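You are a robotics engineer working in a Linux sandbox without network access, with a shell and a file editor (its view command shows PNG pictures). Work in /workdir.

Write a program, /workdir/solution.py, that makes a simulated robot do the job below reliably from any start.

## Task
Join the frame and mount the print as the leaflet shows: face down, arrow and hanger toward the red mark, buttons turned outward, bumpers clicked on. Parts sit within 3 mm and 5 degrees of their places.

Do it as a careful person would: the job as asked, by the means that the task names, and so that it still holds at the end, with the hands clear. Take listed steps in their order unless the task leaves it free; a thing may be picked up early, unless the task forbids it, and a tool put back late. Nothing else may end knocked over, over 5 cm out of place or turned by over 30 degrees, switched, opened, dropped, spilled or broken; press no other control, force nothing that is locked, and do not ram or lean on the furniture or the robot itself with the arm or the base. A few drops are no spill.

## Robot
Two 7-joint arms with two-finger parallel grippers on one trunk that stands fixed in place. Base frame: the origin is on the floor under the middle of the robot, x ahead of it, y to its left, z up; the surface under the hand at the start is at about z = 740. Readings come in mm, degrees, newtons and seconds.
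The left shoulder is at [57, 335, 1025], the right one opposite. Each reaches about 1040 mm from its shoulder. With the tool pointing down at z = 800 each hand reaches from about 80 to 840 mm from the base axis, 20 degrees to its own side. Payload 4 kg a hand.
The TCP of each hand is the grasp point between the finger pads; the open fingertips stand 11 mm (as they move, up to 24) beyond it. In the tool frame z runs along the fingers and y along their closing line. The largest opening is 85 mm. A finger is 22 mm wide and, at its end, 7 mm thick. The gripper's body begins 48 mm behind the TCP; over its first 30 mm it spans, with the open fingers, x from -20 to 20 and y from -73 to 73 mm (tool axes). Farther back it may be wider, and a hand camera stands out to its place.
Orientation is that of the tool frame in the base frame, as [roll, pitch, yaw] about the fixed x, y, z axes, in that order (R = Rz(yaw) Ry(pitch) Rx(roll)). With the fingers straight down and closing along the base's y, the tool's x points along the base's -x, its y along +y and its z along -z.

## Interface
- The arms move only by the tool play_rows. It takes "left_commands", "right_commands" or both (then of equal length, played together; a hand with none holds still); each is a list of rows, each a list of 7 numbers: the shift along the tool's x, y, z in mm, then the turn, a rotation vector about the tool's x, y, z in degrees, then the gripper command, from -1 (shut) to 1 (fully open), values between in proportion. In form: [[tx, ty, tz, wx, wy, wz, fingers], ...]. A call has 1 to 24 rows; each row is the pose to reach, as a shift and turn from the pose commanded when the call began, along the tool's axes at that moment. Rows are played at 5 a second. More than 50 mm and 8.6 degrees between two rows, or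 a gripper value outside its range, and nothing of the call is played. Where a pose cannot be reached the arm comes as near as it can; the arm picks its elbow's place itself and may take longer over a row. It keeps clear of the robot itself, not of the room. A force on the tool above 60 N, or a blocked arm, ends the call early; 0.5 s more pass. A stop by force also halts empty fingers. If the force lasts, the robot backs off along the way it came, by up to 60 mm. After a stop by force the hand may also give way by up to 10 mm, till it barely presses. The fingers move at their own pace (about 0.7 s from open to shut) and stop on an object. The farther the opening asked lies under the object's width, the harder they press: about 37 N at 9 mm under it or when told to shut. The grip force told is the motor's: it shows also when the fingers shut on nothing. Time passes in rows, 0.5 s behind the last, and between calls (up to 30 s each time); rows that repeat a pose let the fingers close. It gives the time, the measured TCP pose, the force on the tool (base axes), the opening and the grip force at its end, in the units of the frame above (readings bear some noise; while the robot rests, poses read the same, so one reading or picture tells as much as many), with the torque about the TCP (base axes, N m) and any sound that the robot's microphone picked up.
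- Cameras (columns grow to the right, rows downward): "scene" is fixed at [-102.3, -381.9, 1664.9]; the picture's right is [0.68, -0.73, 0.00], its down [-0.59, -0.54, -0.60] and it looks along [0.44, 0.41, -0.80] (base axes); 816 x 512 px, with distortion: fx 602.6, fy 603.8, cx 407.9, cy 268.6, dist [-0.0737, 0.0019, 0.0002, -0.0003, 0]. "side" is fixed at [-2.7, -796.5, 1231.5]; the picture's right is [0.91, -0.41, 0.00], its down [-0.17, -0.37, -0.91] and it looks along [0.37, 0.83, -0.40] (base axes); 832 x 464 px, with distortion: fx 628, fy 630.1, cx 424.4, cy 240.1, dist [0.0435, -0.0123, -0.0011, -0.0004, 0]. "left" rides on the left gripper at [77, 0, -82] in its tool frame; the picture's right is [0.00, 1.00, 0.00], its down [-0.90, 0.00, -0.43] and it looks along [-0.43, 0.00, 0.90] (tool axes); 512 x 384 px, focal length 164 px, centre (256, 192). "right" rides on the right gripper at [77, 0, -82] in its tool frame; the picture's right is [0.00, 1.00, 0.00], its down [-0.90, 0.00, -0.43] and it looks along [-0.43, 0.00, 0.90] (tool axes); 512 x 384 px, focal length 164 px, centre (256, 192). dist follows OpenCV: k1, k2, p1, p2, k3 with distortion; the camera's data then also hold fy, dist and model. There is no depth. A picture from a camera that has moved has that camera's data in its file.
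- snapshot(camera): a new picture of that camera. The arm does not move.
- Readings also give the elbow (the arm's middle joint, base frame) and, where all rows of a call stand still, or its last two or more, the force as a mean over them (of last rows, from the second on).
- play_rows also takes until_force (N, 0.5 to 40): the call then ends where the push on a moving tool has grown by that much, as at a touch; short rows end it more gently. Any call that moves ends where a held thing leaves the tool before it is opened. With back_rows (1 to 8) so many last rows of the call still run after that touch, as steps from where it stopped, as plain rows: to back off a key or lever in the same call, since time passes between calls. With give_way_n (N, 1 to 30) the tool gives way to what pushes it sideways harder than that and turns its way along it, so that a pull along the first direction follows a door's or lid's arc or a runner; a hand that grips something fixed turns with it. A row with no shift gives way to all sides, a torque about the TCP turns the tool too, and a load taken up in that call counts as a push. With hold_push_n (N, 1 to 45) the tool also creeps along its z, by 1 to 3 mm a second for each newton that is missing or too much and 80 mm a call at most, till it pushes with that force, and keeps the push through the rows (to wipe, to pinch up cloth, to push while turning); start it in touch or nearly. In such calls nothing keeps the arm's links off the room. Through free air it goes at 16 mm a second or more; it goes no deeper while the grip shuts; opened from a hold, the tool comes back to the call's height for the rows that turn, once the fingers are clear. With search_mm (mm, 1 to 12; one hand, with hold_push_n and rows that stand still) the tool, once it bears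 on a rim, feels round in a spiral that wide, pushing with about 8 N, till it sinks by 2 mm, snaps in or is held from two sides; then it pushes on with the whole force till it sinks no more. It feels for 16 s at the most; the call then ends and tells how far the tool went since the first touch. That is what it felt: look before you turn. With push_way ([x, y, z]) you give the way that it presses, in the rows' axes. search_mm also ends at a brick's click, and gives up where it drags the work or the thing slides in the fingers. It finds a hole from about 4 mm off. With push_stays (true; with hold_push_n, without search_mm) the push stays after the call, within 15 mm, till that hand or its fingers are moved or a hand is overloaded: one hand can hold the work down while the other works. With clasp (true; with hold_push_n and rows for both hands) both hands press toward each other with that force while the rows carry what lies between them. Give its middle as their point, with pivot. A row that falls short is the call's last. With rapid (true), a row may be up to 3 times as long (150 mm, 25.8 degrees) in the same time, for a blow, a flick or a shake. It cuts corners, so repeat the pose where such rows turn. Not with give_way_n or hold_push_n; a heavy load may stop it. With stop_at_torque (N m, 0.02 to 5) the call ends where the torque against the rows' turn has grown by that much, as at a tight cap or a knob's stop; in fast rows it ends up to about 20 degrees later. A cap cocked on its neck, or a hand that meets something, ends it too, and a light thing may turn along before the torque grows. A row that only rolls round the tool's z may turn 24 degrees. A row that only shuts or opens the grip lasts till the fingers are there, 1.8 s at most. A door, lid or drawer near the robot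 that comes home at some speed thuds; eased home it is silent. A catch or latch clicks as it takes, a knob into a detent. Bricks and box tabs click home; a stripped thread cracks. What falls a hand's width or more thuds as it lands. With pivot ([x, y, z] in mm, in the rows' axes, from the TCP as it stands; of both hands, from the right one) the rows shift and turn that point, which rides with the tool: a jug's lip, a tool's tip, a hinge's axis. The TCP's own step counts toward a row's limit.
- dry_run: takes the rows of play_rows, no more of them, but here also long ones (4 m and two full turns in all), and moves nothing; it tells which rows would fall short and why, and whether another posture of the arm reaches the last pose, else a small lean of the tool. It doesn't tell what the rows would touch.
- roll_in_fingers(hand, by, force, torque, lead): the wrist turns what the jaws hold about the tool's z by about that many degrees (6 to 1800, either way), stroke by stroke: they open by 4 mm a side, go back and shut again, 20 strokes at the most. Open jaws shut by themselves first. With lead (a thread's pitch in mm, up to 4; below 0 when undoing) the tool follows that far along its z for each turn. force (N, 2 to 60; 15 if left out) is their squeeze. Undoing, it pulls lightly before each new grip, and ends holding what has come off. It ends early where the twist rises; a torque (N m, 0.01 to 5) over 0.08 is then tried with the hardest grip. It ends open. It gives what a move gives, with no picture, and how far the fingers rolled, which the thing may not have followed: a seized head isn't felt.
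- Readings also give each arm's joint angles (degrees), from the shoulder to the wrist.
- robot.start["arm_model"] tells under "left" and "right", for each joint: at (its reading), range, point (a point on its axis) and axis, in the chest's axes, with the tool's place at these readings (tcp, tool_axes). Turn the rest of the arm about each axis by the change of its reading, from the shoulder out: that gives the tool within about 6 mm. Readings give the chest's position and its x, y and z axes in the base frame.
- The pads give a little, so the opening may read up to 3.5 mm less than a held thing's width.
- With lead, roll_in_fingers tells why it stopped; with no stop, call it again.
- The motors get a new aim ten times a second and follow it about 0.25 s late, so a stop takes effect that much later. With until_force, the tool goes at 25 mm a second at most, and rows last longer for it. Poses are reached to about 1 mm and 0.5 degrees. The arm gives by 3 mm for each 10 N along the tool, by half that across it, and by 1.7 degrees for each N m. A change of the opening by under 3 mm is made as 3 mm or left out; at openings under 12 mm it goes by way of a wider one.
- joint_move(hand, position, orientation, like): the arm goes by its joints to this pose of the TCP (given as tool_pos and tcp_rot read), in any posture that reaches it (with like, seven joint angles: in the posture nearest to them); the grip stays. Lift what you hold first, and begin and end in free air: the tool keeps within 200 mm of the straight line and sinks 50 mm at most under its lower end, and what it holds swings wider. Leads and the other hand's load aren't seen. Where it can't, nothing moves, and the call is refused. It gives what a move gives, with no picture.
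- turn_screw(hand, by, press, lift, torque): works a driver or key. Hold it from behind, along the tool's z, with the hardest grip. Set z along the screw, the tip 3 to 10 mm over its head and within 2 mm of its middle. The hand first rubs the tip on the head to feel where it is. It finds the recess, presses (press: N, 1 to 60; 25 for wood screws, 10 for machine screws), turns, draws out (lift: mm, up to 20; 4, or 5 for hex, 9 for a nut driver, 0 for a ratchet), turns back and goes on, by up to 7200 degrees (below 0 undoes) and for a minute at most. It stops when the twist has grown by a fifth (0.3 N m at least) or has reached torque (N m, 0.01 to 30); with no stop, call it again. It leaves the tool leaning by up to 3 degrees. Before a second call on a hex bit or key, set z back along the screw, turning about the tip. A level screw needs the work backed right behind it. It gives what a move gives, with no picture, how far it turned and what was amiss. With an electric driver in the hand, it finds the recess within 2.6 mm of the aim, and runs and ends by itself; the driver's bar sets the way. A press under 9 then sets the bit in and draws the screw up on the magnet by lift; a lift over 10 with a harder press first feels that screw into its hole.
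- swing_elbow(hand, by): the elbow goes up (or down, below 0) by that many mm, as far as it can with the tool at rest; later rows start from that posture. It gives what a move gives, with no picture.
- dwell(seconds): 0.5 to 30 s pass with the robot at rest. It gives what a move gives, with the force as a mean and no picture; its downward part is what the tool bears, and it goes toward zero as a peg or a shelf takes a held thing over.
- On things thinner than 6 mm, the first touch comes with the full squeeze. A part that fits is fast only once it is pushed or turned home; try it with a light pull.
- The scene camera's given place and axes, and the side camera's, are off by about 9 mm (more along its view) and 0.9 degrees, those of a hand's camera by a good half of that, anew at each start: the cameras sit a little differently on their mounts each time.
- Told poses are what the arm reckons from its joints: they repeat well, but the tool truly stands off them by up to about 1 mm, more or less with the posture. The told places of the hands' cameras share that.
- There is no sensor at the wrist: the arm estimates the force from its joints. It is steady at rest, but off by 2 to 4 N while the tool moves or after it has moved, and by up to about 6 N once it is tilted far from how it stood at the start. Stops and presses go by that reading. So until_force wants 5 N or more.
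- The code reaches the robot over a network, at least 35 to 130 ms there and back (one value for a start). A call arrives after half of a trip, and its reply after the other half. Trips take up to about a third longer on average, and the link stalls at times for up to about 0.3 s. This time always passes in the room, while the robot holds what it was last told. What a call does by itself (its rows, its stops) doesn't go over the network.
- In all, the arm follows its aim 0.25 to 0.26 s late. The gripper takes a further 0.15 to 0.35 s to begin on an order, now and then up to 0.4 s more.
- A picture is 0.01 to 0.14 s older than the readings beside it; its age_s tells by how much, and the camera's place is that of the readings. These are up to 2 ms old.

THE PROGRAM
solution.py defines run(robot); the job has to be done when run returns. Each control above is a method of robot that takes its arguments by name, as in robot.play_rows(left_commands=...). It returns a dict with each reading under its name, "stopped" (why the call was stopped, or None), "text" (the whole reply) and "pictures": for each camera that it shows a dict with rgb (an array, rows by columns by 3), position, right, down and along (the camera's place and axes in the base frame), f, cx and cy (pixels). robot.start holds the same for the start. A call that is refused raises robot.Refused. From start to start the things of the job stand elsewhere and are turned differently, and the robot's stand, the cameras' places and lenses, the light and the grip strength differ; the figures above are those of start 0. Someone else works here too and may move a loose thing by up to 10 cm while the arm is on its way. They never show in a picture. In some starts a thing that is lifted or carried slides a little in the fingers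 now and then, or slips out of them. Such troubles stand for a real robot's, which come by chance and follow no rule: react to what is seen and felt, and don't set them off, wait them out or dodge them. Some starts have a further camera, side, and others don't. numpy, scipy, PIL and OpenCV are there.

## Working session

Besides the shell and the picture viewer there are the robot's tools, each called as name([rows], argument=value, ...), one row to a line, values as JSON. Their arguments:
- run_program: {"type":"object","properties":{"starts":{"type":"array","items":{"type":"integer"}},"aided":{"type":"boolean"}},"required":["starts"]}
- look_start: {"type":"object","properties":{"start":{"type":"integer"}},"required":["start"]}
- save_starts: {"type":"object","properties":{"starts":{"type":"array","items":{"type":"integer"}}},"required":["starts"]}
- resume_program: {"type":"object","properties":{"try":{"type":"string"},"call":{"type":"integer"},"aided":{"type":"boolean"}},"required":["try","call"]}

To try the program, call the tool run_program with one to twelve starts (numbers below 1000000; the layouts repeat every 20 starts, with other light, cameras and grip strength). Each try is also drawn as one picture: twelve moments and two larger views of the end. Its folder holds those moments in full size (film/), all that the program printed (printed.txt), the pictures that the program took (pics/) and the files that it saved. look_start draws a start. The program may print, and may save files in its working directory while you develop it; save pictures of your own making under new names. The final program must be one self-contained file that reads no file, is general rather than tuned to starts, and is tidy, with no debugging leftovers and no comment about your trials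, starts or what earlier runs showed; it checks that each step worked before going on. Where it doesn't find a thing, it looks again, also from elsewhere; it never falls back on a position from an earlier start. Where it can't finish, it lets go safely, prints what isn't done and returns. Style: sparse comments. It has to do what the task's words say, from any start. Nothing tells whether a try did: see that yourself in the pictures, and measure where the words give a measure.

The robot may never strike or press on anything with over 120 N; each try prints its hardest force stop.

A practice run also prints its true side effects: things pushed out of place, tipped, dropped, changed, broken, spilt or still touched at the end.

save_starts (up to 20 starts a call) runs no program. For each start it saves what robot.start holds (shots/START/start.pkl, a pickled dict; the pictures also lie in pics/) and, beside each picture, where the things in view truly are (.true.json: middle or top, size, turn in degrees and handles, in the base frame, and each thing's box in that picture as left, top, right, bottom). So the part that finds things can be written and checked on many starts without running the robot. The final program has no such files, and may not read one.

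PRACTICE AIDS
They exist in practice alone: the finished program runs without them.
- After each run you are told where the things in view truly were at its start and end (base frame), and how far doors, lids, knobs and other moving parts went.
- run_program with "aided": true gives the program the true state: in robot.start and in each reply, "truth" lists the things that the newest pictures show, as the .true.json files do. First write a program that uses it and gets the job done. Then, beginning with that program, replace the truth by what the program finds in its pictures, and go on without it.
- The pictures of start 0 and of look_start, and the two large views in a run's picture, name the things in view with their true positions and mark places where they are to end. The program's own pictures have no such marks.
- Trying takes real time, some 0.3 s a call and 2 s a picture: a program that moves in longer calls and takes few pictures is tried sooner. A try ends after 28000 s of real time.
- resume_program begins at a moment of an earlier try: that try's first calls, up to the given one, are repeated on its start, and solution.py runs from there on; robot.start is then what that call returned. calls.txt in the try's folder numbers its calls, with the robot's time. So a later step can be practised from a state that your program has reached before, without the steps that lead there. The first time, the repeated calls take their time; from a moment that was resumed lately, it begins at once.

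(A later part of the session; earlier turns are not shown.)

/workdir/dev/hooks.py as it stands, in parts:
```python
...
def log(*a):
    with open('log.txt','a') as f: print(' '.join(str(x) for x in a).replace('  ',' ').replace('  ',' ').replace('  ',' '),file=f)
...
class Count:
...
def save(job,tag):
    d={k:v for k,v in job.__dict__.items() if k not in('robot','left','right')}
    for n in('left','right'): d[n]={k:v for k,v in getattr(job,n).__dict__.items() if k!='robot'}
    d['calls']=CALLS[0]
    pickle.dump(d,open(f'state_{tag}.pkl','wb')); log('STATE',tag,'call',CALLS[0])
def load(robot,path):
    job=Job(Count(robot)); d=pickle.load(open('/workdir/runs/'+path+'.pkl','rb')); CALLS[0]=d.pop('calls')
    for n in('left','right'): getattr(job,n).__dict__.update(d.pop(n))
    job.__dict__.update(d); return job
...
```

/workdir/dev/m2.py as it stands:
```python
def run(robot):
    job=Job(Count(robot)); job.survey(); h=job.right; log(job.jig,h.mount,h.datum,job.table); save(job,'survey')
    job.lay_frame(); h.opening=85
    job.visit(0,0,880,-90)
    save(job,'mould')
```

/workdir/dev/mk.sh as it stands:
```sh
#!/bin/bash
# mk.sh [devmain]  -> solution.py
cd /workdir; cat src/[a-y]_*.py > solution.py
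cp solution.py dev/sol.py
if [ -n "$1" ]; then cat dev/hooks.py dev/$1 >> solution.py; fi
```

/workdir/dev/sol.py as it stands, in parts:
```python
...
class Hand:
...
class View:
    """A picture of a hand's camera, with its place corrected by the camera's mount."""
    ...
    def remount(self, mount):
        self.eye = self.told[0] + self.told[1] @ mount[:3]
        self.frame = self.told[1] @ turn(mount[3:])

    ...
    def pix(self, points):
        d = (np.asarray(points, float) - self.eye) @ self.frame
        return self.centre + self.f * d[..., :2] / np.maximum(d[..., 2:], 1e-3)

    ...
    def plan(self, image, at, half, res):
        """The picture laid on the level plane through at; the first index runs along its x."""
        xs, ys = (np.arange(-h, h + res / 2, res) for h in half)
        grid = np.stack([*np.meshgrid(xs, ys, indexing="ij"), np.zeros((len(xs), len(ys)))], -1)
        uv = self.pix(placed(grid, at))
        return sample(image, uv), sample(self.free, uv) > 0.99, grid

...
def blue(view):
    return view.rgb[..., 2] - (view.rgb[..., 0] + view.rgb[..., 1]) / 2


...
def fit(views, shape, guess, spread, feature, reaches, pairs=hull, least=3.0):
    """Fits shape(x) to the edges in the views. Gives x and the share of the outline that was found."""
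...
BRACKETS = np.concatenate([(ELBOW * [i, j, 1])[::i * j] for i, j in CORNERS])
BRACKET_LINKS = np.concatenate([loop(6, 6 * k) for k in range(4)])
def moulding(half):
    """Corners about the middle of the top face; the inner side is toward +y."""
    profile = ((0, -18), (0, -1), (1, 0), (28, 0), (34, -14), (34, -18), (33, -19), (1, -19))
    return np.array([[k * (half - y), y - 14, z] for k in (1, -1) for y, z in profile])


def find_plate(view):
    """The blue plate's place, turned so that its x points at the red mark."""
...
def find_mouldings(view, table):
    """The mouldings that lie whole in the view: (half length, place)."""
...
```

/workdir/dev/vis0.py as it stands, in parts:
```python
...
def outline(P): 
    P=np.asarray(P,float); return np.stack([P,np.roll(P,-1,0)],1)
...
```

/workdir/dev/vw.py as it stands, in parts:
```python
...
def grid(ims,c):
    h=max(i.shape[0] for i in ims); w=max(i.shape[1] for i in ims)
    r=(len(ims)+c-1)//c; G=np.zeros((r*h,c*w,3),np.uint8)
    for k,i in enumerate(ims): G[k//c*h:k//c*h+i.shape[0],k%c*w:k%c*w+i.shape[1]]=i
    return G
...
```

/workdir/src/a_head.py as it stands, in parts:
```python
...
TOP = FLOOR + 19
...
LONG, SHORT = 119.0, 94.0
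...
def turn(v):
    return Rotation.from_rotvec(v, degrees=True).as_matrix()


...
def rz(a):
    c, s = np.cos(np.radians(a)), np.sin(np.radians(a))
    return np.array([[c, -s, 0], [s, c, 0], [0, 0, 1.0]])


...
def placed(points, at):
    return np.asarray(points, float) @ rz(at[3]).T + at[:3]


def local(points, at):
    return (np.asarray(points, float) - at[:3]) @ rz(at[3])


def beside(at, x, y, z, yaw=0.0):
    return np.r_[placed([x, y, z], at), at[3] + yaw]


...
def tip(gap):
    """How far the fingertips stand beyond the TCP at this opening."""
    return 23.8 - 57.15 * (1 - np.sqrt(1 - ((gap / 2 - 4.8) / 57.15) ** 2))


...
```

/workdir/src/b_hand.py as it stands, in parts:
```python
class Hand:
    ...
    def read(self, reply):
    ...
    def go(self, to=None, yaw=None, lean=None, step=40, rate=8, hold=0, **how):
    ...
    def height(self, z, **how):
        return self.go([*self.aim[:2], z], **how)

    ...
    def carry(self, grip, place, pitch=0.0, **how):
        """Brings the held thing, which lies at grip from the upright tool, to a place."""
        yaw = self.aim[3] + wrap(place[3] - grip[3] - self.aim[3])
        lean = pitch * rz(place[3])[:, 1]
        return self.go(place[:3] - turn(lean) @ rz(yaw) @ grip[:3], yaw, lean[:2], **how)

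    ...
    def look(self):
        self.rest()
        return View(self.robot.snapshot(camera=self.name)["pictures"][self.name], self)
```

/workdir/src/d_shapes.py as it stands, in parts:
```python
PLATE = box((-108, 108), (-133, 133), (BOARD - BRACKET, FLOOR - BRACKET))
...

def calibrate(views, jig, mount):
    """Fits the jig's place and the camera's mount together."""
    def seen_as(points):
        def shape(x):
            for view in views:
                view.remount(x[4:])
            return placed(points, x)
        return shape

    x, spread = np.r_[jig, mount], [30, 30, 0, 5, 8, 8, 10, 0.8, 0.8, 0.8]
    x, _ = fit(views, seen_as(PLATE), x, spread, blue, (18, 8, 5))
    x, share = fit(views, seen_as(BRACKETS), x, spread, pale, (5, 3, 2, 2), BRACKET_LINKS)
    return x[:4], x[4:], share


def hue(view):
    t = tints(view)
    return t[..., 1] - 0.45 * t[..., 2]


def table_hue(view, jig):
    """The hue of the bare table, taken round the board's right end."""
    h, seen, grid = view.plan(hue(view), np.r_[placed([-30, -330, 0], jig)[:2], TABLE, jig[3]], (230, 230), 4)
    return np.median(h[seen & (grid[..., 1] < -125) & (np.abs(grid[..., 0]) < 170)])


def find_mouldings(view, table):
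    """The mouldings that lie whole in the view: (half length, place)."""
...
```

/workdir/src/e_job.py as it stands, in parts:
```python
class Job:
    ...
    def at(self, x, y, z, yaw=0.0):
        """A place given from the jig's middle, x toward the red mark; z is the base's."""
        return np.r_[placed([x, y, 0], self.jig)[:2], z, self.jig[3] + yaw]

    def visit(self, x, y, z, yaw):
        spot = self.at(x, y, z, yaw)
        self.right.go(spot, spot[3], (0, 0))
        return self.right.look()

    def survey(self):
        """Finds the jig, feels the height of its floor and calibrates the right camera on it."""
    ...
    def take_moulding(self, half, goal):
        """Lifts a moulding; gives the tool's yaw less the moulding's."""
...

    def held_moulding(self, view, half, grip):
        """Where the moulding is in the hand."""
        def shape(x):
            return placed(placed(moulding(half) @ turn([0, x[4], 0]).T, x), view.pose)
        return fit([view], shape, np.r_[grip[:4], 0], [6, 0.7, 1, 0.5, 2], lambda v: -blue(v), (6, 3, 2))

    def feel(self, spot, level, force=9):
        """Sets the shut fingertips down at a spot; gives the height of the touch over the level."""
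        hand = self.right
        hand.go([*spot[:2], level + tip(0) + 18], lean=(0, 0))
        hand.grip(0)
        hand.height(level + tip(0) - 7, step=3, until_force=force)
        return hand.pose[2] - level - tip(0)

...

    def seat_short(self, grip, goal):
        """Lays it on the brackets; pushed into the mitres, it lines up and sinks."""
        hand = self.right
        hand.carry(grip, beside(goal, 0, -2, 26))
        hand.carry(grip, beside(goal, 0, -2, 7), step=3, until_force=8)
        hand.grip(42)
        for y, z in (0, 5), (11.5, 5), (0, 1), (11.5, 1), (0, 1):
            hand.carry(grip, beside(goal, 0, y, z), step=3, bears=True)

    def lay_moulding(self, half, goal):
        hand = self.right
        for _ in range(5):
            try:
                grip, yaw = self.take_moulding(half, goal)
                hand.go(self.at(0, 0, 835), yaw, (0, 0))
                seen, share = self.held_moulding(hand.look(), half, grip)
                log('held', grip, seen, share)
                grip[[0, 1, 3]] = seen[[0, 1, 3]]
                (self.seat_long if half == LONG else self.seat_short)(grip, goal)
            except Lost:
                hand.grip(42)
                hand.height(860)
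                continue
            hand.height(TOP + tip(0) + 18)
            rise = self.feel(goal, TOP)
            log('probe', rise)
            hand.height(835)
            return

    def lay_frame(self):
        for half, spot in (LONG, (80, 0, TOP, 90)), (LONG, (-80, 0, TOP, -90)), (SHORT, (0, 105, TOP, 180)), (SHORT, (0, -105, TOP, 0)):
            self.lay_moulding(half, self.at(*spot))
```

```bash
cd /workdir && grep -A13 '^held' runs/013_start1/log.txt | sed -n 31,44p | cut -c1-200; grep -B3 '^held' runs/013_start2/log.txt | grep VIEW | head -1;  cd dev; cat > off.py <<'EOF'
from sol import *; import vw, pickle, time, glob
np.set_printoptions(precision=2,suppress=True,linewidth=200)
class H: pass
def startv(s,name,mount=np.zeros(6)):
    class Rb: start=pickle.load(open(f'../shots/{s}/start.pkl','rb'))
    h=Hand(Rb,name); h.mount=mount; return View(Rb.start['pictures'][name],h)
def draw(v,lines=(),s=2,col=(0,255,255),im=None):
    if im is None: im=vw.up(np.clip(v.rgb,0,255).astype(np.uint8),s)
    for L in lines:
        for a,b in (v.pix(L)+.5)*s-.5:
            if np.abs([a,b]).max()<1e4: cv2.line(im,tuple(np.round(a*16).astype(int)),tuple(np.round(b*16).astype(int)),col,1,cv2.LINE_AA,4)
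    return im
def planim(v,at,half,res):
    im,seen,g=v.plan(v.rgb,np.array(at,float),half,res); return np.clip(im,0,255).astype(np.uint8)[::-1,::-1]
def rdir(run):
    if isinstance(run,tuple): return f'/workdir/runs/{run[0]:03d}_start{run[1]}'
    return sorted(glob.glob(f'/workdir/runs/{run:03d}_*'))[0]
def getv(run,k):
    if k<0: k=len(glob.glob(rdir(run)+'/v*.pkl'))+1+k
    d=pickle.load(open(rdir(run)+f'/v{k}.pkl','rb')); v=View.__new__(View); v.__dict__.update(d); v.rgb=v.rgb.astype(np.float32); v.free=v.free.astype(np.float32); return v
def state(run,tag): return pickle.load(open(rdir(run)+f'/state_{tag}.pkl','rb'))
def raw(v): return np.clip(v.rgb,0,255).astype(np.uint8)
EOF
python3 -c "
from off import *
vw.save('a',vw.grid([raw(getv((13,1),-1)),raw(getv((13,2),9)),raw(getv((13,2),-1)),raw(getv((13,0),-1))],2))"
```

```text
held [ -0.48 0.92 -11.5 0.23] [ 0.65 -0.11 -10.83 -0.21 1.37] 0.7560975609756098
#87 r [ 467.62 156.47 818.5 -179.74 0. 0. ] err [-0.62 0.23 0.3 -0.16 -0.1 -0. ] gap 27.9 F [-0.1 -2. -1.6] T [ 0.49 -0.16 0.05] 
#88 r [ 467.62 156.47 799.5 -179.74 0. 0. ] err [ 0.08 -0.07 7.6 -0.26 0.1 -0.3 ] gap 27.9 F [-0.7 -2. 0.8] T [ 0.37 -0.29 -0.01] {'until_force': 8} TOUCH 
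#89 r [ 467.7 156.4 807.1 -180. 0.1 -0.3] err [-0.3 -0.4 -0.5 0.4 0.2 0.3] gap 42.0 F [-0.5 -1. -0.8] T [ 0.35 -0.39 0.07] {'bears': True} 
#90 r [ 467.63 154.47 797.5 -179.74 0. 0. ] err [ 0.07 0.23 -0.6 0.14 -0.2 0.2 ] gap 42.0 F [-0.3 -0.6 0.5] T [ 0.12 -0.24 -0.01] {'bears': True} 
#91 r [ 467.64 142.97 797.5 -179.74 0. 0. ] err [ 0.26 -0.17 -0.3 0.14 -0.1 0.1 ] gap 42.0 F [ 0.7 0. -0.3] T [0.15 0.02 0.09] {'bears': True} 
#92 r [ 467.63 154.47 793.5 -179.74 0. 0. ] err [-0.03 -0.27 -0.4 0.14 -0.2 0.2 ] gap 42.0 F [ 1.4 -1.3 0. ] T [0.23 0.02 0. ] {'bears': True} 
#93 r [ 467.64 142.97 793.5 -179.74 0. 0. ] err [-0.04 -0.67 0. 0.14 -0.1 0.1 ] gap 42.0 F [ 0.1 -1.2 -0.7] T [ 0.13 -0.12 -0.01] {'bears': True} 
#94 r [ 467.63 154.47 793.5 -179.74 0. 0. ] err [-0.03 -0.47 -0.3 0.14 -0.2 0.2 ] gap 42.0 F [-0.5 -2.4 -1.1] T [ 0.38 -0.19 0.05] {'bears': True} 
#95 r [ 467.63 154.47 822.6 -179.74 0. 0. ] err [ 0.37 -0.47 -0.6 0.14 -0.2 0.2 ] gap 42.0 F [-0.5 -0.9 -0.9] T [ 0.32 -0.12 0.11] 
#96 r [ 466.98 154.57 822.6 -179.7 0. 0. ] err [ 0.32 0.03 -0.4 0.1 -0.2 0.2 ] gap 42.0 F [ 0.1 -0.6 -0.2] T [ 0.27 -0.08 0.06] 
#97 r [ 467.07 154.58 822.48 -179.67 -0.06 0.06] err [ 0.33 0.02 -0.08 0.07 -0.14 0.14] gap 0.0 F [ 0.1 -0.6 -0.2] T [ 0.27 -0.09 0.06] {'bears': True} 
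#98 r [ 467.07 154.58 797.6 -179.67 -0.06 0.06] err [ 0.33 0.32 19.4 0.17 0.16 -0.26] gap 0.0 F [ 1.1 -0.2 0.8] T [0.08 0.02 0.13] {'until_force': 9} TOUCH 
probe 12.400000000000091
VIEW 9 right [ 417.2 50.81 833.83 -270. -0.2 0. ]
```

View /workdir/view/a.png

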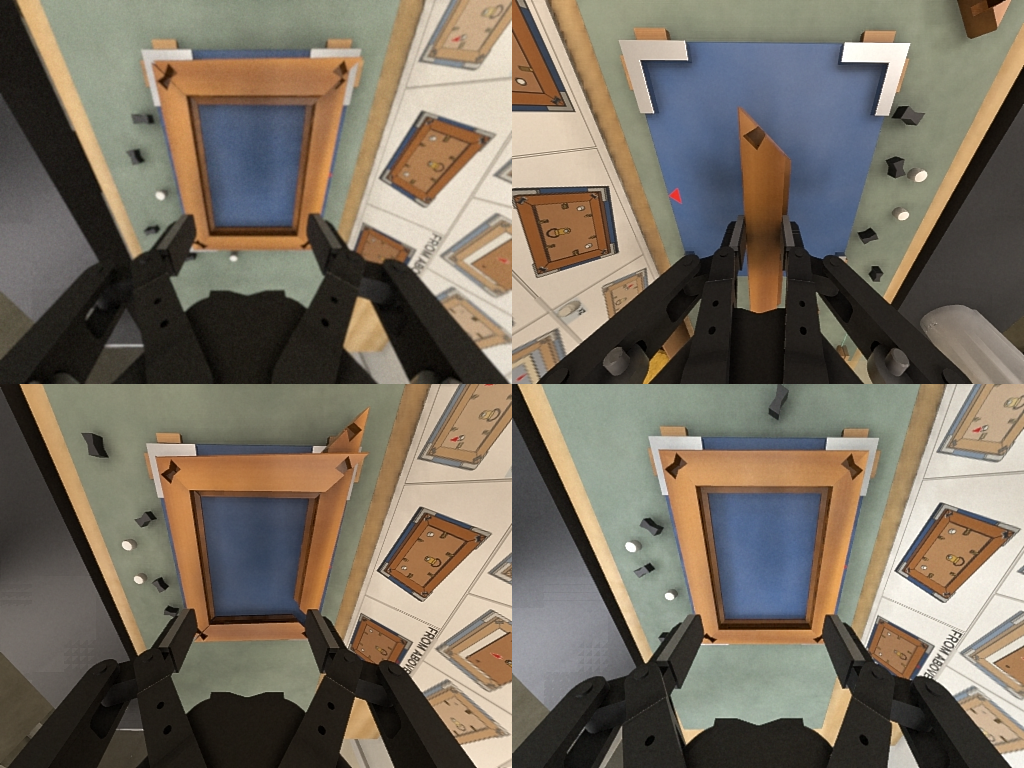

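```bash
cd /workdir && sed -n 16,31p runs/013_start2/log.txt | cut -c1-170; cd dev;  python3 -c "
from off import *
st=state((13,2),'survey')
for k in 7,8:
  v=getv((13,2),k); print(k,find_mouldings(v,st['table']))
v=getv((13,2),9)
def shape(x): return placed(placed(moulding(119) @ turn([0, x[4], 0]).T, x), v.pose)
for x0 in -35,35:
  print(fit([v],shape,[x0,0,-11.7,0,0],[10,.7,3,.5,3],lambda v:-blue(v),(8,6,3,2)))
"; ls ../runs/013_start2/film
```

```text
VIEW 6 right [ 400.36 47.02 859.53 -179.8 0.2 0.1 ]
[416.33 50.4 770. -0.02] [ 3.34 -3.85 -11.5 -0.53 0.22 -0.51] [ 0. 0. -0.2] 0.05562225
STATE survey call 22
#23 r [ 386.23 -249.59 960. -90.02 0. 0. ] err [-0.93 -0.01 0.3 0.42 0. -0.3 ] gap 85.2 F [0.6 0.2 1.8] T [-0.04 -0.12 0.01] 
VIEW 7 right [ 386.06 -249.14 959.23 -89.8 -0.1 -0.2 ]
#26 r [ 350.7 -249.42 835. -90.03 0. -0.09] err [-0.6 0.02 0.5 0.13 -0.2 0.19] gap 85.2 F [-0.5 0.4 0.2] T [ 0.06 -0.26 0.05] 
VIEW 8 right [ 350.93 -249.19 835.07 -89.9 -0.2 -0. ]
#29 r [ 351.36 -248.93 798.46 -89.95 -0.06 -0.03] err [ 0.44 0.33 0.24 -0.05 0.26 0.03] gap 42.4 F [-1.2 0.1 0.6] T [ 0.09 -0.3 0.07] 
#30 r [ 351.49 -248.83 782.55 -89.96 0.02 -0.02] err [ 0.01 -0.07 -0.16 -0.04 0.18 0.12] gap 42.4 F [-3.2 0.7 1.8] T [ 0.08 -0.68 0.06] {'until_force': 8} 
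#31 r [ 351.49 -248.83 782.55 -89.96 0.02 -0.02] err [ 0.11 -0.17 0.14 -0.04 0.18 0.12] gap 28.1 F [-1.8 0.1 1.1] T [ 0.06 -0.47 0.1 ] {'bears': True} 
#32 r [ 351.49 -248.83 835. -89.96 0.02 -0.02] err [-0.09 0.03 0.3 -0.14 0.18 0.12] gap 28.1 F [ 0. -1. 1.2] T [ 0.19 -0.24 -0.02] 
#34 r [ 416.33 50.4 835. -269.94 0. 0. ] err [ 0.87 -0.4 -1. -0.16 -0.3 0. ] gap 28.1 F [-2.3 -0.4 -0.9] T [ 0.1 -0.56 0.06] 
VIEW 9 right [ 417.2 50.81 833.83 -270. -0.2 0. ]
held [ -0.07 -0.24 -11.7 0.05] [ 0.09 0.41 -11.54 -0.11 0.73] 0.40555555555555556
#37 r [ 493.74 48.29 816.69 -269.91 -2.5 0. ] err [ 1.16 0.11 -0.79 0.1 -0.1 0.29] gap 28.1 F [-1.6 -0.6 -0.3] T [ 0.18 -0.3 -0.02] 
#38 r [ 493.74 48.29 800.39 -269.91 -2.5 0. ] err [ 0.16 0.11 2.01 0.01 0.9 -0.2 ] gap 28.1 F [-2.8 -0.3 2.9] T [ 0.41 -0.55 -0.08] {'until_force': 8} 
7 [(94.0, array([ 261.18, -183.16,  771.  ,  267.58])), (119.0, array([ 350.7 , -249.42,  771.  ,  269.97])), (94.0, array([ 431.44, -249.6 ,  771.  ,  269.91])), (94.0, array([ 507.34, -281.01,  771.  ,  104.39]))]
8 [(94.0, array([ 261.45, -183.  ,  771.  ,  267.61])), (119.0, array([ 351.36, -248.93,  771.  ,  270.05])), (94.0, array([ 504.  , -266.05,  771.  ,  104.58]))]
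(array([-34.79,   0.48, -11.08,  -0.08,   0.58]), np.float64(0.3459715639810427))
(array([ 31.32,   0.38, -11.82,  -0.09,   0.68]), np.float64(1.0))
00_0s.png
01_13s.png
02_32s.png
03_48s.png
04_63s.png
05_77s.png
06_96s.png
07_108s.png
08_130s.png
09_145s.png
10_171s.png
11_188s.png
```

```bash
cd /workdir && python3 - <<'EOF'
s=open('src/e_job.py').read()
a=s.index("    def held_moulding"); b=s.index("    def feel(")
s=s[:a]+'''    def held_moulding(self, half, grip, yaw):
        """Shows the moulding against the jig's floor; gives where it is in the hand, and its pitch."""
        hand = self.right
        hand.go(self.at(0, 0, 835), yaw, (0, 0))
        view = hand.look()

        def shape(x):
            return placed(placed(moulding(half) @ turn([0, x[4], 0]).T, x), view.pose)
        tries = [fit([view], shape, [x, *grip[1:], 0], [8, 0.7, 1.5, 0.5, 2], lambda v: -blue(v), (7, 3, 2)) for x in range(-48, 49, 12)]
        return max(tries, key=lambda t: t[1])

'''+s[b:]
a=s.index("    def seat_short"); b=s.index("    def lay_frame")
s=s[:a]+'''    def seat_short(self, grip, goal):
        """Goes in over the brackets; pushed into the mitres, it lines up and sinks."""
        hand = self.right
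        hand.carry(grip, beside(goal, 0, -5, 26))
        hand.carry(grip, beside(goal, 0, -5, 11), step=4, until_force=8)
        hand.carry(grip, beside(goal, 0, 3, 11), step=3, bears=True)
        hand.carry(grip, beside(goal, 0, 3, -2), step=3, until_force=10)
        log('short down', local(hand.pose[:3] + rz(hand.pose[3]) @ grip[:3], goal))
        hand.grip(42)

    def nudge_short(self, goal):
        hand = self.right
        hand.grip(42)
        grip = np.array([0, 0, 11.5 - tip(28), 180 * np.round((goal[3] - hand.aim[3]) / 180)])
        hand.carry(grip, beside(goal, 0, -2, 30))
        for y, z in (-2, 3), (11.5, 3), (0, 1), (11.5, 1), (0, 1), (0, 30):
            hand.carry(grip, beside(goal, 0, y, z), step=6, until_force=20)

    def lay_moulding(self, half, goal):
        hand = self.right
        for _ in range(5):
            try:
                grip, yaw = self.take_moulding(half, goal)
                seen, share = self.held_moulding(half, grip, yaw)
                log('held', grip, seen, share)
                grip[[0, 1, 3]] = seen[[0, 1, 3]]
                (self.seat_long if half == LONG else self.seat_short)(grip, goal)
            except Lost:
                hand.grip(42)
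                hand.height(860)
                continue
            hand.height(TOP + tip(0) + 25)
            rise = self.feel(goal, TOP)
            log('probe', rise)
            if rise > 1.5 and half == SHORT:
                hand.height(TOP + tip(0) + 25)
                self.nudge_short(goal)
                rise = self.feel(goal, TOP)
                log('probe2', rise)
            hand.height(835)
            return

'''+s[b:]
open('src/e_job.py','w').write(s)
EOF
bash dev/mk.sh m2.py; cat > dev/sum.sh <<'EOF'
#!/bin/bash
for r in /workdir/runs/$1_*; do echo "== $(basename $r)"; grep -v '^#' $r/log.txt | grep -v '^VIEW' | cut -c1-${2:-200}; cat $r/printed.txt | tail -3; done
EOF
chmod +x dev/sum.sh
```

```text
(no output)
```

run_program(starts=[1,2,3,4])

```text
start 1: the program ran to its end; ended at 195 s after 141 calls; force stops 0; side effects: none; picture: runs/014_start1/film.png
truly, at the start (base frame, mm): long moulding middle [597.0, -293.0, 761.0], turned -65.0 degrees; long moulding middle [394.0, -272.0, 761.0], turned 92.0 degrees; short moulding middle [485.0, -250.0, 761.0], turned -90.0 degrees; short moulding middle [314.0, -296.0, 761.0], turned -107.0 degrees; butterfly key middle [314.0, 74.0, 758.0], turned 99.0 degrees; butterfly key middle [337.0, 119.0, 758.0], turned 178.0 degrees; butterfly key middle [354.0, -105.0, 758.0], turned 15.0 degrees; butterfly key middle [302.0, -46.0, 758.0], turned 15.0 degrees; acrylic sheet middle [302.0, 345.0, 817.0], turned -90.0 degrees; large window mount middle [388.0, 345.0, 817.0], turned -90.0 degrees; river print middle [473.0, 345.0, 817.0], turned 90.0 degrees; buttoned back middle [557.0, 345.0, 817.0], turned -90.0 degrees; wall bumper middle [333.0, 18.0, 757.0],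 turned 72.0 degrees; wall bumper middle [431.0, -107.0, 757.0], turned 49.0 degrees; upper right frame button middle [554.0, 303.0, 871.0], turned to -0.0 degrees (shut 90.0, open 0.0); right frame button middle [555.0, 266.0, 815.0], turned to 0.0 degrees (shut 90.0, open 0.0)
truly, at the end (base frame, mm): long moulding middle [390.0, 50.0, 771.0], turned -90.0 degrees; long moulding middle [544.0, 51.0, 771.0], turned 90.0 degrees; short moulding middle [482.0, 152.0, 784.0], turned 180.0 degrees; short moulding middle [467.0, -51.0, 771.0], turned 0.0 degrees; butterfly key middle [314.0, 74.0, 758.0], turned 99.0 degrees; butterfly key middle [337.0, 119.0, 758.0], turned 178.0 degrees; butterfly key middle [354.0, -105.0, 758.0], turned 15.0 degrees; butterfly key middle [302.0, -46.0, 758.0], turned 15.0 degrees; acrylic sheet middle [302.0, 345.0, 817.0], turned -90.0 degrees; large window mount middle [388.0, 345.0, 817.0], turned -90.0 degrees; river print middle [473.0, 345.0, 817.0], turned 90.0 degrees; buttoned back middle [557.0, 345.0, 817.0], turned -90.0 degrees; wall bumper middle [333.0, 18.0, 757.0], turned 72.0 degrees; wall bumper middle [431.0, -107.0, 757.0], turned 49.0 degrees; joining jig middle [467.0, 50.0, 761.0], turned -90.0 degrees; joining board middle [437.0, 50.0, 755.0], turned -90.0 degrees
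truly, parts that move: upper right frame button turns from 90 (shut) to 0 (open) degrees: -0 at the start, -0 to -0 on the way, -0 at the end; right frame button turns from 90 (shut) to 0 (open) degrees: 0 at the start, 0 to 0 on the way, 0 at the end; upper left frame button turns from 90 (shut) to 0 (open) degrees: -0 at the start, -0 to -0 on the way, -0 at the end

start 2: the program ran to its end; ended at 186 s after 131 calls; force stops 0; side effects: none; picture: runs/014_start2/film.png
truly, at the start (base frame, mm): long moulding middle [511.0, -306.0, 761.0], turned 105.0 degrees; long moulding middle [355.0, -250.0, 761.0], turned -90.0 degrees; short moulding middle [435.0, -250.0, 761.0], turned -90.0 degrees; short moulding middle [266.0, -183.0, 761.0], turned -92.0 degrees; butterfly key middle [252.0, 180.0, 758.0], turned -90.0 degrees; butterfly key middle [280.0, 16.0, 758.0], turned -66.0 degrees; butterfly key middle [284.0, 108.0, 758.0], turned 30.0 degrees; butterfly key middle [286.0, -33.0, 758.0], turned -19.0 degrees; acrylic sheet middle [252.0, 345.0, 817.0], turned -90.0 degrees; large window mount middle [338.0, 345.0, 817.0], turned -90.0 degrees; river print middle [423.0, 345.0, 817.0], turned 90.0 degrees; buttoned back middle [507.0, 345.0, 817.0], turned -90.0 degrees; wall bumper middle [252.0, 75.0, 757.0], turned -90.0 degrees; wall bumper middle [252.0, 25.0, 757.0], turned -90.0 degrees; upper right frame button middle [504.0, 303.0, 871.0], turned to -0.0 degrees (shut 90.0, open 0.0); upper left frame button middle [504.0, 383.0, 871.0], turned to -0.0 degrees (shut 90.0, open 0.0)
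truly, at the end (base frame, mm): long moulding middle [340.0, 51.0, 771.0], turned -90.0 degrees; long moulding middle [494.0, 51.0, 771.0], turned 90.0 degrees; short moulding middle [418.0, -51.0, 771.0], turned 0.0 degrees; short moulding middle [417.0, 152.0, 771.0], turned -180.0 degrees; butterfly key middle [252.0, 180.0, 758.0], turned -90.0 degrees; butterfly key middle [280.0, 16.0, 758.0], turned -66.0 degrees; butterfly key middle [284.0, 108.0, 758.0], turned 30.0 degrees; butterfly key middle [286.0, -33.0, 758.0], turned -19.0 degrees; acrylic sheet middle [252.0, 345.0, 817.0], turned -90.0 degrees; large window mount middle [338.0, 345.0, 817.0], turned -90.0 degrees; river print middle [423.0, 345.0, 817.0], turned 90.0 degrees; buttoned back middle [507.0, 345.0, 817.0], turned -90.0 degrees; wall bumper middle [252.0, 75.0, 757.0], turned -90.0 degrees; wall bumper middle [252.0, 25.0, 757.0], turned -90.0 degrees; joining jig middle [417.0, 50.0, 761.0], turned -90.0 degrees; joining board middle [387.0, 50.0, 755.0], turned -90.0 degrees
truly, parts that move: upper right frame button turns from 90 (shut) to 0 (open) degrees: -0 at the start, -0 to -0 on the way, -0 at the end; upper left frame button turns from 90 (shut) to 0 (open) degrees: -0 at the start, -0 to -0 on the way, -0 at the end; right frame button turns from 90 (shut) to 0 (open) degrees: -0 at the start, -0 to -0 on the way, -0 at the end

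start 3: the program ran to its end; ended at 210 s after 146 calls; force stops 0; side effects: none; picture: runs/014_start3/film.png
truly, at the start (base frame, mm): long moulding middle [527.0, -221.0, 761.0], turned 90.0 degrees; long moulding middle [355.0, -150.0, 761.0], turned -90.0 degrees; short moulding middle [435.0, -150.0, 761.0], turned -90.0 degrees; short moulding middle [275.0, -150.0, 761.0], turned -90.0 degrees; butterfly key middle [275.0, 230.0, 758.0], turned -87.0 degrees; butterfly key middle [280.0, 308.0, 758.0], turned -43.0 degrees; butterfly key middle [289.0, 93.0, 758.0], turned -70.0 degrees; butterfly key middle [283.0, 55.0, 758.0], turned -152.0 degrees; acrylic sheet middle [252.0, 445.0, 817.0], turned -90.0 degrees; large window mount middle [338.0, 445.0, 817.0], turned -90.0 degrees; river print middle [423.0, 445.0, 817.0], turned 90.0 degrees; buttoned back middle [507.0, 445.0, 817.0], turned -90.0 degrees; wall bumper middle [281.0, -5.0, 757.0], turned 167.0 degrees; wall bumper middle [275.0, 140.0, 757.0], turned -17.0 degrees; upper right frame button middle [504.0, 403.0, 871.0], turned to -0.0 degrees (shut 90.0, open 0.0); upper left frame button middle [504.0, 483.0, 871.0], turned to -0.0 degrees (shut 90.0, open 0.0)
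truly, at the end (base frame, mm): long moulding middle [339.0, 151.0, 771.0], turned -90.0 degrees; long moulding middle [494.0, 151.0, 771.0], turned 90.0 degrees; short moulding middle [429.0, 252.0, 784.0], turned 180.0 degrees; short moulding middle [417.0, 50.0, 771.0], turned 0.0 degrees; butterfly key middle [275.0, 230.0, 758.0], turned -87.0 degrees; butterfly key middle [280.0, 308.0, 758.0], turned -43.0 degrees; butterfly key middle [289.0, 93.0, 758.0], turned -70.0 degrees; butterfly key middle [283.0, 55.0, 758.0], turned -152.0 degrees; acrylic sheet middle [252.0, 445.0, 817.0], turned -90.0 degrees; large window mount middle [338.0, 445.0, 817.0], turned -90.0 degrees; river print middle [423.0, 445.0, 817.0], turned 90.0 degrees; buttoned back middle [507.0, 445.0, 817.0], turned -90.0 degrees; wall bumper middle [281.0, -5.0, 757.0], turned 167.0 degrees; wall bumper middle [275.0, 140.0, 757.0], turned -17.0 degrees; joining jig middle [417.0, 150.0, 761.0], turned -90.0 degrees; joining board middle [387.0, 150.0, 755.0], turned -90.0 degrees
truly, parts that move: upper right frame button turns from 90 (shut) to 0 (open) degrees: -0 at the start, -0 to -0 on the way, -0 at the end; upper left frame button turns from 90 (shut) to 0 (open) degrees: -0 at the start, -0 to -0 on the way, -0 at the end; right frame button turns from 90 (shut) to 0 (open) degrees: 0 at the start, 0 to 0 on the way, 0 at the end

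start 4: the program ran to its end; ended at 207 s after 151 calls; force stops 0; side effects: none; picture: runs/014_start4/film.png
truly, at the start (base frame, mm): long moulding middle [515.0, -150.0, 761.0], turned -90.0 degrees; long moulding middle [354.0, -198.0, 761.0], turned -88.0 degrees; short moulding middle [435.0, -150.0, 761.0], turned -90.0 degrees; short moulding middle [281.0, -196.0, 761.0], turned 80.0 degrees; butterfly key middle [267.0, 301.0, 758.0], turned 160.0 degrees; butterfly key middle [286.0, 214.0, 758.0], turned 17.0 degrees; butterfly key middle [283.0, 163.0, 758.0], turned -140.0 degrees; butterfly key middle [284.0, 90.0, 758.0], turned 97.0 degrees; acrylic sheet middle [252.0, 445.0, 817.0], turned -90.0 degrees; large window mount middle [338.0, 445.0, 817.0], turned -90.0 degrees; river print middle [423.0, 445.0, 817.0], turned 90.0 degrees; buttoned back middle [507.0, 445.0, 817.0], turned -90.0 degrees; wall bumper middle [306.0, 310.0, 757.0], turned 31.0 degrees; wall bumper middle [252.0, 125.0, 757.0], turned -90.0 degrees; upper left frame button middle [504.0, 483.0, 871.0], turned to -0.0 degrees (shut 90.0, open 0.0); upper right frame button middle [504.0, 403.0, 871.0], turned to -0.0 degrees (shut 90.0, open 0.0)
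truly, at the end (base frame, mm): long moulding middle [339.0, 147.0, 775.0], turned -90.0 degrees; long moulding middle [492.0, 148.0, 775.0], turned 91.0 degrees; short moulding middle [411.0, 251.0, 784.0], turned -179.0 degrees; short moulding middle [409.0, 50.0, 784.0], turned 0.0 degrees; butterfly key middle [267.0, 301.0, 758.0], turned 160.0 degrees; butterfly key middle [286.0, 214.0, 758.0], turned 17.0 degrees; butterfly key middle [283.0, 163.0, 758.0], turned -140.0 degrees; butterfly key middle [284.0, 90.0, 758.0], turned 97.0 degrees; acrylic sheet middle [252.0, 445.0, 817.0], turned -90.0 degrees; large window mount middle [338.0, 445.0, 817.0], turned -90.0 degrees; river print middle [423.0, 445.0, 817.0], turned 90.0 degrees; buttoned back middle [507.0, 445.0, 817.0], turned -90.0 degrees; wall bumper middle [306.0, 310.0, 757.0], turned 31.0 degrees; wall bumper middle [252.0, 125.0, 757.0], turned -90.0 degrees; joining jig middle [417.0, 150.0, 761.0], turned -90.0 degrees; joining board middle [387.0, 150.0, 755.0], turned -90.0 degrees
truly, parts that move: upper left frame button turns from 90 (shut) to 0 (open) degrees: -0 at the start, -0 to -0 on the way, -0 at the end; upper right frame button turns from 90 (shut) to 0 (open) degrees: -0 at the start, -0 to -0 on the way, -0 at the end; right frame button turns from 90 (shut) to 0 (open) degrees: 0 at the start, 0 to 0 on the way, 0 at the end
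```

```bash
cd /workdir && dev/sum.sh 014
```

```text
== 014_start1
[467.03 49.56 770. 0.03] [ 3.48 5.43 -10.12 -0.36 0.07 0.38] [0. 0. 0.3] 0.03492535
STATE survey call 22
held [ -0.29 -0.63 -11.7 179.96] [ 0.6 0.03 -12.4 180.04 -0.97] 0.9365079365079365
probe -0.2999999999999545
held [ -0.04 0.19 -12.1 0.15] [ 0.06 -0.43 -12.15 0.03 1. ] 0.9322916666666666
probe -0.2999999999999545
held [ -0.03 -0.26 -11.9 -0.08] [ 15.62 -0.53 -10.89 -0.4 0.48] 0.7419354838709677
short down [-1.1 2.65 11.9 ]
probe 11.600000000000023
probe2 11.800000000000068
held [ 0.14 -0.32 -11.9 0.25] [ 0.44 -0.29 -10.94 0.1 0.76] 0.744
short down [ 0.15 1.75 -0.1 ]
probe -0.1999999999999318
STATE mould call 141
== 014_start2
[416.24 50.54 770. -0.02] [ 3.26 -4.06 -11.63 -0.56 0.25 -0.5 ] [ 0. 0. -0.2] 0.05567722
STATE survey call 22
held [ 0.39 -0.02 -12. 179.97] [ 0.78 -0.21 -13.59 180.07 -0.04] 0.9418604651162791
probe 0.0
held [ -0.14 -0.55 -11.2 0.02] [ -1.02 -0.32 -11.49 -0.07 0.49] 0.9395604395604396
probe 0.0
held [ 0.37 0.13 -12.1 0.07] [ 0.36 -0.1 -10.68 -0.12 0.31] 0.8220338983050848
short down [-0.36 1.94 0. ]
probe -0.39999999999997726
held [ 0.2 -0.15 -11.9 -0.19] [ 0.03 0.27 -10.04 -0.03 0.25] 0.8235294117647058
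short down [0.23 1.23 3.4 ]
probe 0.3000000000000682
STATE mould call 131
== 014_start3
[416.75 150.13 770. -0.05] [-1.49 1.94 -2.3 -0.72 0.26 0.18] [0. 0. 0.4] 0.02186691
STATE survey call 22
held [ 0.12 0.14 -12.1 -179.95] [ 0.82 0.27 -11.77 -179.88 -0.65] 0.9317073170731708
probe 0.0
held [ -0.16 -0.41 -11.6 -179.74] [ 0.55 0.21 -10.82 -179.93 -0.4 ] 0.9371980676328503
probe -0.2999999999999545
held [ -0.1 0.38 -11.1 -0.02] [ 14.31 -0.08 -10.43 -0.2 0.74] 0.7745098039215687
short down [ 1.26 2.1 12.1 ]
probe 11.799999999999955
probe2 12.0
held [ -0.19 0.29 -12. 0.16] [ 0. 0.2 -11.07 0.27 0.05] 0.8085106382978723
short down [0.54 1.87 0.1 ]
probe -0.20000000000004547
STATE mould call 146
== 014_start4
[412.05 150.77 770. 0.03] [ 4.78 -2.61 5.69 -0.17 0.14 -0.58] [0. 0. 0.2] 0.027640522
STATE survey call 22
held [ 0.49 0.32 -11.4 179.9 ] [ 0.09 0.3 -10.67 180.02 -0.25] 0.920704845814978
probe 4.0
held [ 0.14 -0.11 -11.4 -0.15] [ 0.87 -0.07 -10.72 -0.09 0.32] 0.9217391304347826
probe 7.0
held [ 0.5 -0.26 -11.8 -0.05] [ 1.01 -0.24 -10.49 -0.14 -0.14] 0.8481012658227848
short down [-1.3 2.63 12.9 ]
probe 15.5
probe2 15.0
held [ -0.22 -0.41 -12.1 -179.87] [ 0.75 -0.13 -11.05 -180.35 -0.73] 0.74375
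short down [ 0.24 2.85 12.8 ]
probe 15.400000000000091
probe2 15.200000000000045
STATE mould call 151
```

```bash
cd /workdir/dev && cat > t1.py <<'EOF'
from off import *
run=(14,4); st=state(run,'survey'); vs=[getv(run,k) for k in range(2,7)]
for v in vs: v.remount(st['right']['mount'])
print(st['jig'],st['right']['mount'])
ims=[draw(v,[placed(BRACKETS,st['jig'])[BRACKET_LINKS]],1,(255,0,0)) for v in vs]
for v in vs: print(fit([v], lambda x: placed(BRACKETS, x), st['jig'], [1.5, 1.5, 0.5, 0.3], pale, (3, 2), BRACKET_LINKS))
v=getv(run,1); print(find_plate(v)); ims.append(raw(v))
vw.save('a',vw.grid(ims,3))
EOF
python3 t1.py
```

```text
[412.05 150.77 770.     0.03] [ 4.78 -2.61  5.69 -0.17  0.14 -0.58]
(array([411.99, 150.74, 769.96,   0.05]), np.float64(0.9961389961389961))
(array([412.1 , 150.76, 770.  ,   0.04]), np.float64(1.0))
(array([412.1 , 150.98, 769.89,   0.03]), np.float64(1.0))
(array([413.48, 150.81, 769.99,  -0.07]), np.float64(0.014150943396226415))
(array([412.06, 150.87, 770.02,  -0.03]), np.float64(0.5511811023622047))
[412.7  149.5  770.    -1.27]
```

View /workdir/view/a.png

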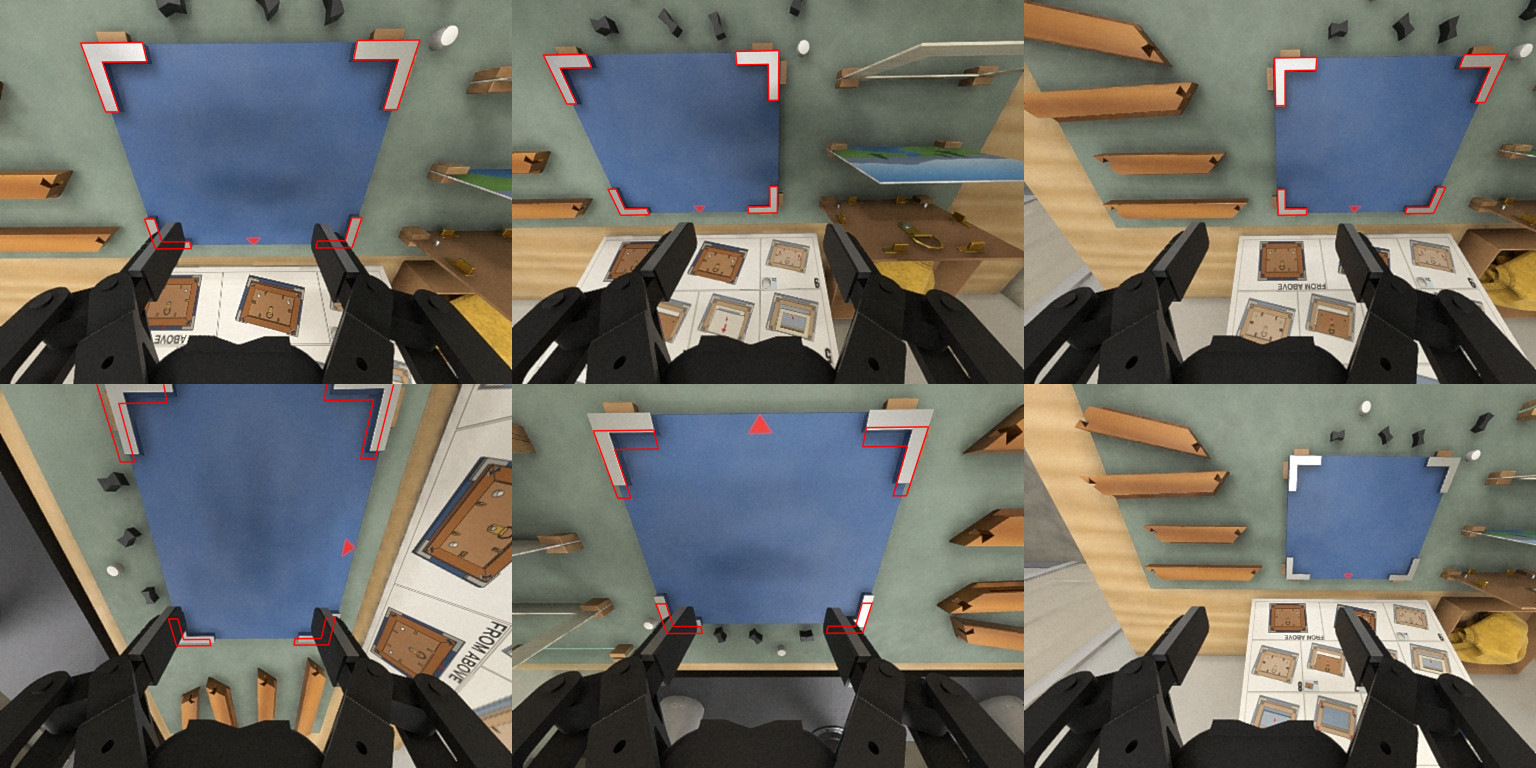

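```bash
cd /workdir && python3 - <<'EOF'
s=open('src/d_shapes.py').read()
a=s.index("def calibrate"); b=s.index("def hue(")
s=s[:a]+'''def calibrate(views, jig, mount):
    """Fits the jig's place and the camera's mount together; also gives the worst view's share of the outline."""
    def seen_as(points):
        def shape(x):
            for view in views:
                view.remount(x[4:])
            return placed(points, x)
        return shape

    plate, brackets = seen_as(PLATE), seen_as(BRACKETS)
    guess, spread = np.r_[jig, mount], np.array([30, 30, 0.01, 5, 8, 8, 10, 0.8, 0.8, 0.8])
    corners = []
    for view in views:
        tries = [fit([view], plate, guess + np.eye(10)[6] * z, spread, blue, (22, 10, 5))[0] for z in (-8, 8)]
        x, _ = max((fit([view], brackets, x, spread, pale, (5, 3, 2), BRACKET_LINKS) for x in tries), key=lambda t: t[1])
        corners.append(view.pix(brackets(x)))

    def errors(x):
        points = brackets(x)
        return np.r_[np.ravel([view.pix(points) - c for view, c in zip(views, corners)]), (x - guess) / spread]

    x = least_squares(errors, guess, loss="soft_l1", x_scale=spread).x
    x, _ = fit(views, brackets, x, spread, pale, (3, 2, 2), BRACKET_LINKS)
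    return x[:4], x[4:], min(fit([view], brackets, x, spread / 1000, pale, (2,), BRACKET_LINKS)[1] for view in views)


'''+s[b:]
open('src/d_shapes.py','w').write(s)
EOF
bash dev/mk.sh; cd dev; cat > t1.py <<'EOF'
from off import *
rng=np.random.default_rng(0)
for run in (13,0),(13,1),(13,2),(14,1),(14,3),(14,4):
    v=getv(run,1); j=find_plate(v)
    for k in range(3):
        vs=[getv(run,k) for k in range(2,7)]
        t=time.time(); print(run,*calibrate(vs,j+(k>0)*rng.normal(0,1,4)*[5,5,0,1],np.zeros(6)),round(time.time()-t,1))
EOF
python3 t1.py
```

```text
(13, 0) [417.52  49.42 770.    -0.09] [ 2.71 -3.15  0.04  0.42  0.24  0.01] 1.0 1.7
(13, 0) [417.52  49.42 770.    -0.09] [ 2.71 -3.15  0.04  0.42  0.24  0.01] 1.0 1.7
(13, 0) [417.52  49.42 770.    -0.09] [ 2.71 -3.15  0.04  0.42  0.24  0.01] 1.0 1.5
(13, 1) [467.08  49.57 770.     0.06] [ 3.62  5.64 -9.96 -0.29  0.07  0.35] 0.9795081967213115 1.8
(13, 1) [467.08  49.57 770.     0.06] [ 3.62  5.64 -9.96 -0.29  0.07  0.35] 0.9795081967213115 1.8
(13, 1) [467.08  49.57 770.     0.06] [ 3.61  5.64 -9.96 -0.29  0.07  0.35] 0.9836065573770492 1.8
(13, 2) [416.33  50.4  770.    -0.02] [  3.34  -3.85 -11.5   -0.53   0.22  -0.51] 0.9757085020242915 1.6
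(13, 2) [416.33  50.4  770.    -0.02] [  3.34  -3.85 -11.5   -0.53   0.22  -0.51] 0.9757085020242915 1.4
(13, 2) [416.33  50.4  770.    -0.02] [  3.34  -3.85 -11.5   -0.53   0.22  -0.51] 0.9757085020242915 1.5
(14, 1) [467.03  49.56 770.     0.03] [  3.48   5.43 -10.12  -0.36   0.07   0.38] 0.9836065573770492 1.8
(14, 1) [467.03  49.56 770.     0.03] [  3.49   5.43 -10.12  -0.36   0.07   0.38] 0.9799196787148594 1.9
(14, 1) [467.03  49.56 770.     0.03] [  3.48   5.43 -10.12  -0.36   0.07   0.38] 0.9799196787148594 1.7
(14, 3) [416.75 150.13 770.    -0.05] [-1.49  1.94 -2.3  -0.72  0.26  0.18] 0.9770114942528736 1.7
(14, 3) [416.75 150.13 770.    -0.05] [-1.49  1.94 -2.3  -0.72  0.26  0.18] 0.9770114942528736 1.7
(14, 3) [416.75 150.13 770.    -0.05] [-1.49  1.94 -2.3  -0.72  0.26  0.18] 0.9770114942528736 1.6
(14, 4) [417.33 150.79 770.     0.02] [ 4.65  2.03  7.9  -0.2   0.17 -0.56] 0.8512820512820513 1.8
(14, 4) [417.33 150.79 770.     0.02] [ 4.66  2.04  7.9  -0.2   0.17 -0.56] 0.8512820512820513 2.1
(14, 4) [417.33 150.79 770.     0.02] [ 4.66  2.04  7.9  -0.2   0.17 -0.56] 0.8512820512820513 1.8
```

```bash
cd /workdir && python3 - <<'EOF'
s=open('src/e_job.py').read()
s=s.replace('''    def held_moulding(self, half, grip, yaw):
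        """Shows the moulding against the jig's floor; gives where it is in the hand, and its pitch."""
        hand = self.right
        hand.go(self.at(0, 0, 835), yaw, (0, 0))
''','''    def held_moulding(self, half, grip):
        """Shows the moulding against the jig's floor; gives where it is in the hand, and its pitch."""
        hand = self.right
        side = 1 if hand.aim[3] > self.jig[3] - 180 else -1
        hand.go(self.at(0, -30 * side, 835), self.jig[3] - 180 + 90 * side, (0, 0))
''')
s=s.replace("self.held_moulding(half, grip, yaw)","self.held_moulding(half, grip)")
s=s.replace("                grip[[0, 1, 3]] = seen[[0, 1, 3]]\n","                grip[[0, 1, 3]] = seen[[0, 1, 3]]\n                hand.go(self.at(0, 0, 835), yaw)\n")
open('src/e_job.py','w').write(s)
EOF
cat > dev/m3.py <<'EOF'
def run(robot):
    job=Job(Count(robot)); job.survey(); h=job.right; log(job.jig,h.mount,h.datum,job.table); save(job,'survey')
    job.lay_frame(); h.opening=85
    job.visit(0,0,880,-90)
    save(job,'mould')
    for spot in (-80,-80,900,0),(-80,80,900,0),(-135,0,880,-90),(-60,-60,830,-45),(60,60,830,-225),(0,-100,900,-270),(0,100,920,-90):
        job.visit(*spot)
EOF
bash dev/mk.sh m3.py
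```

```text
(no output)
```

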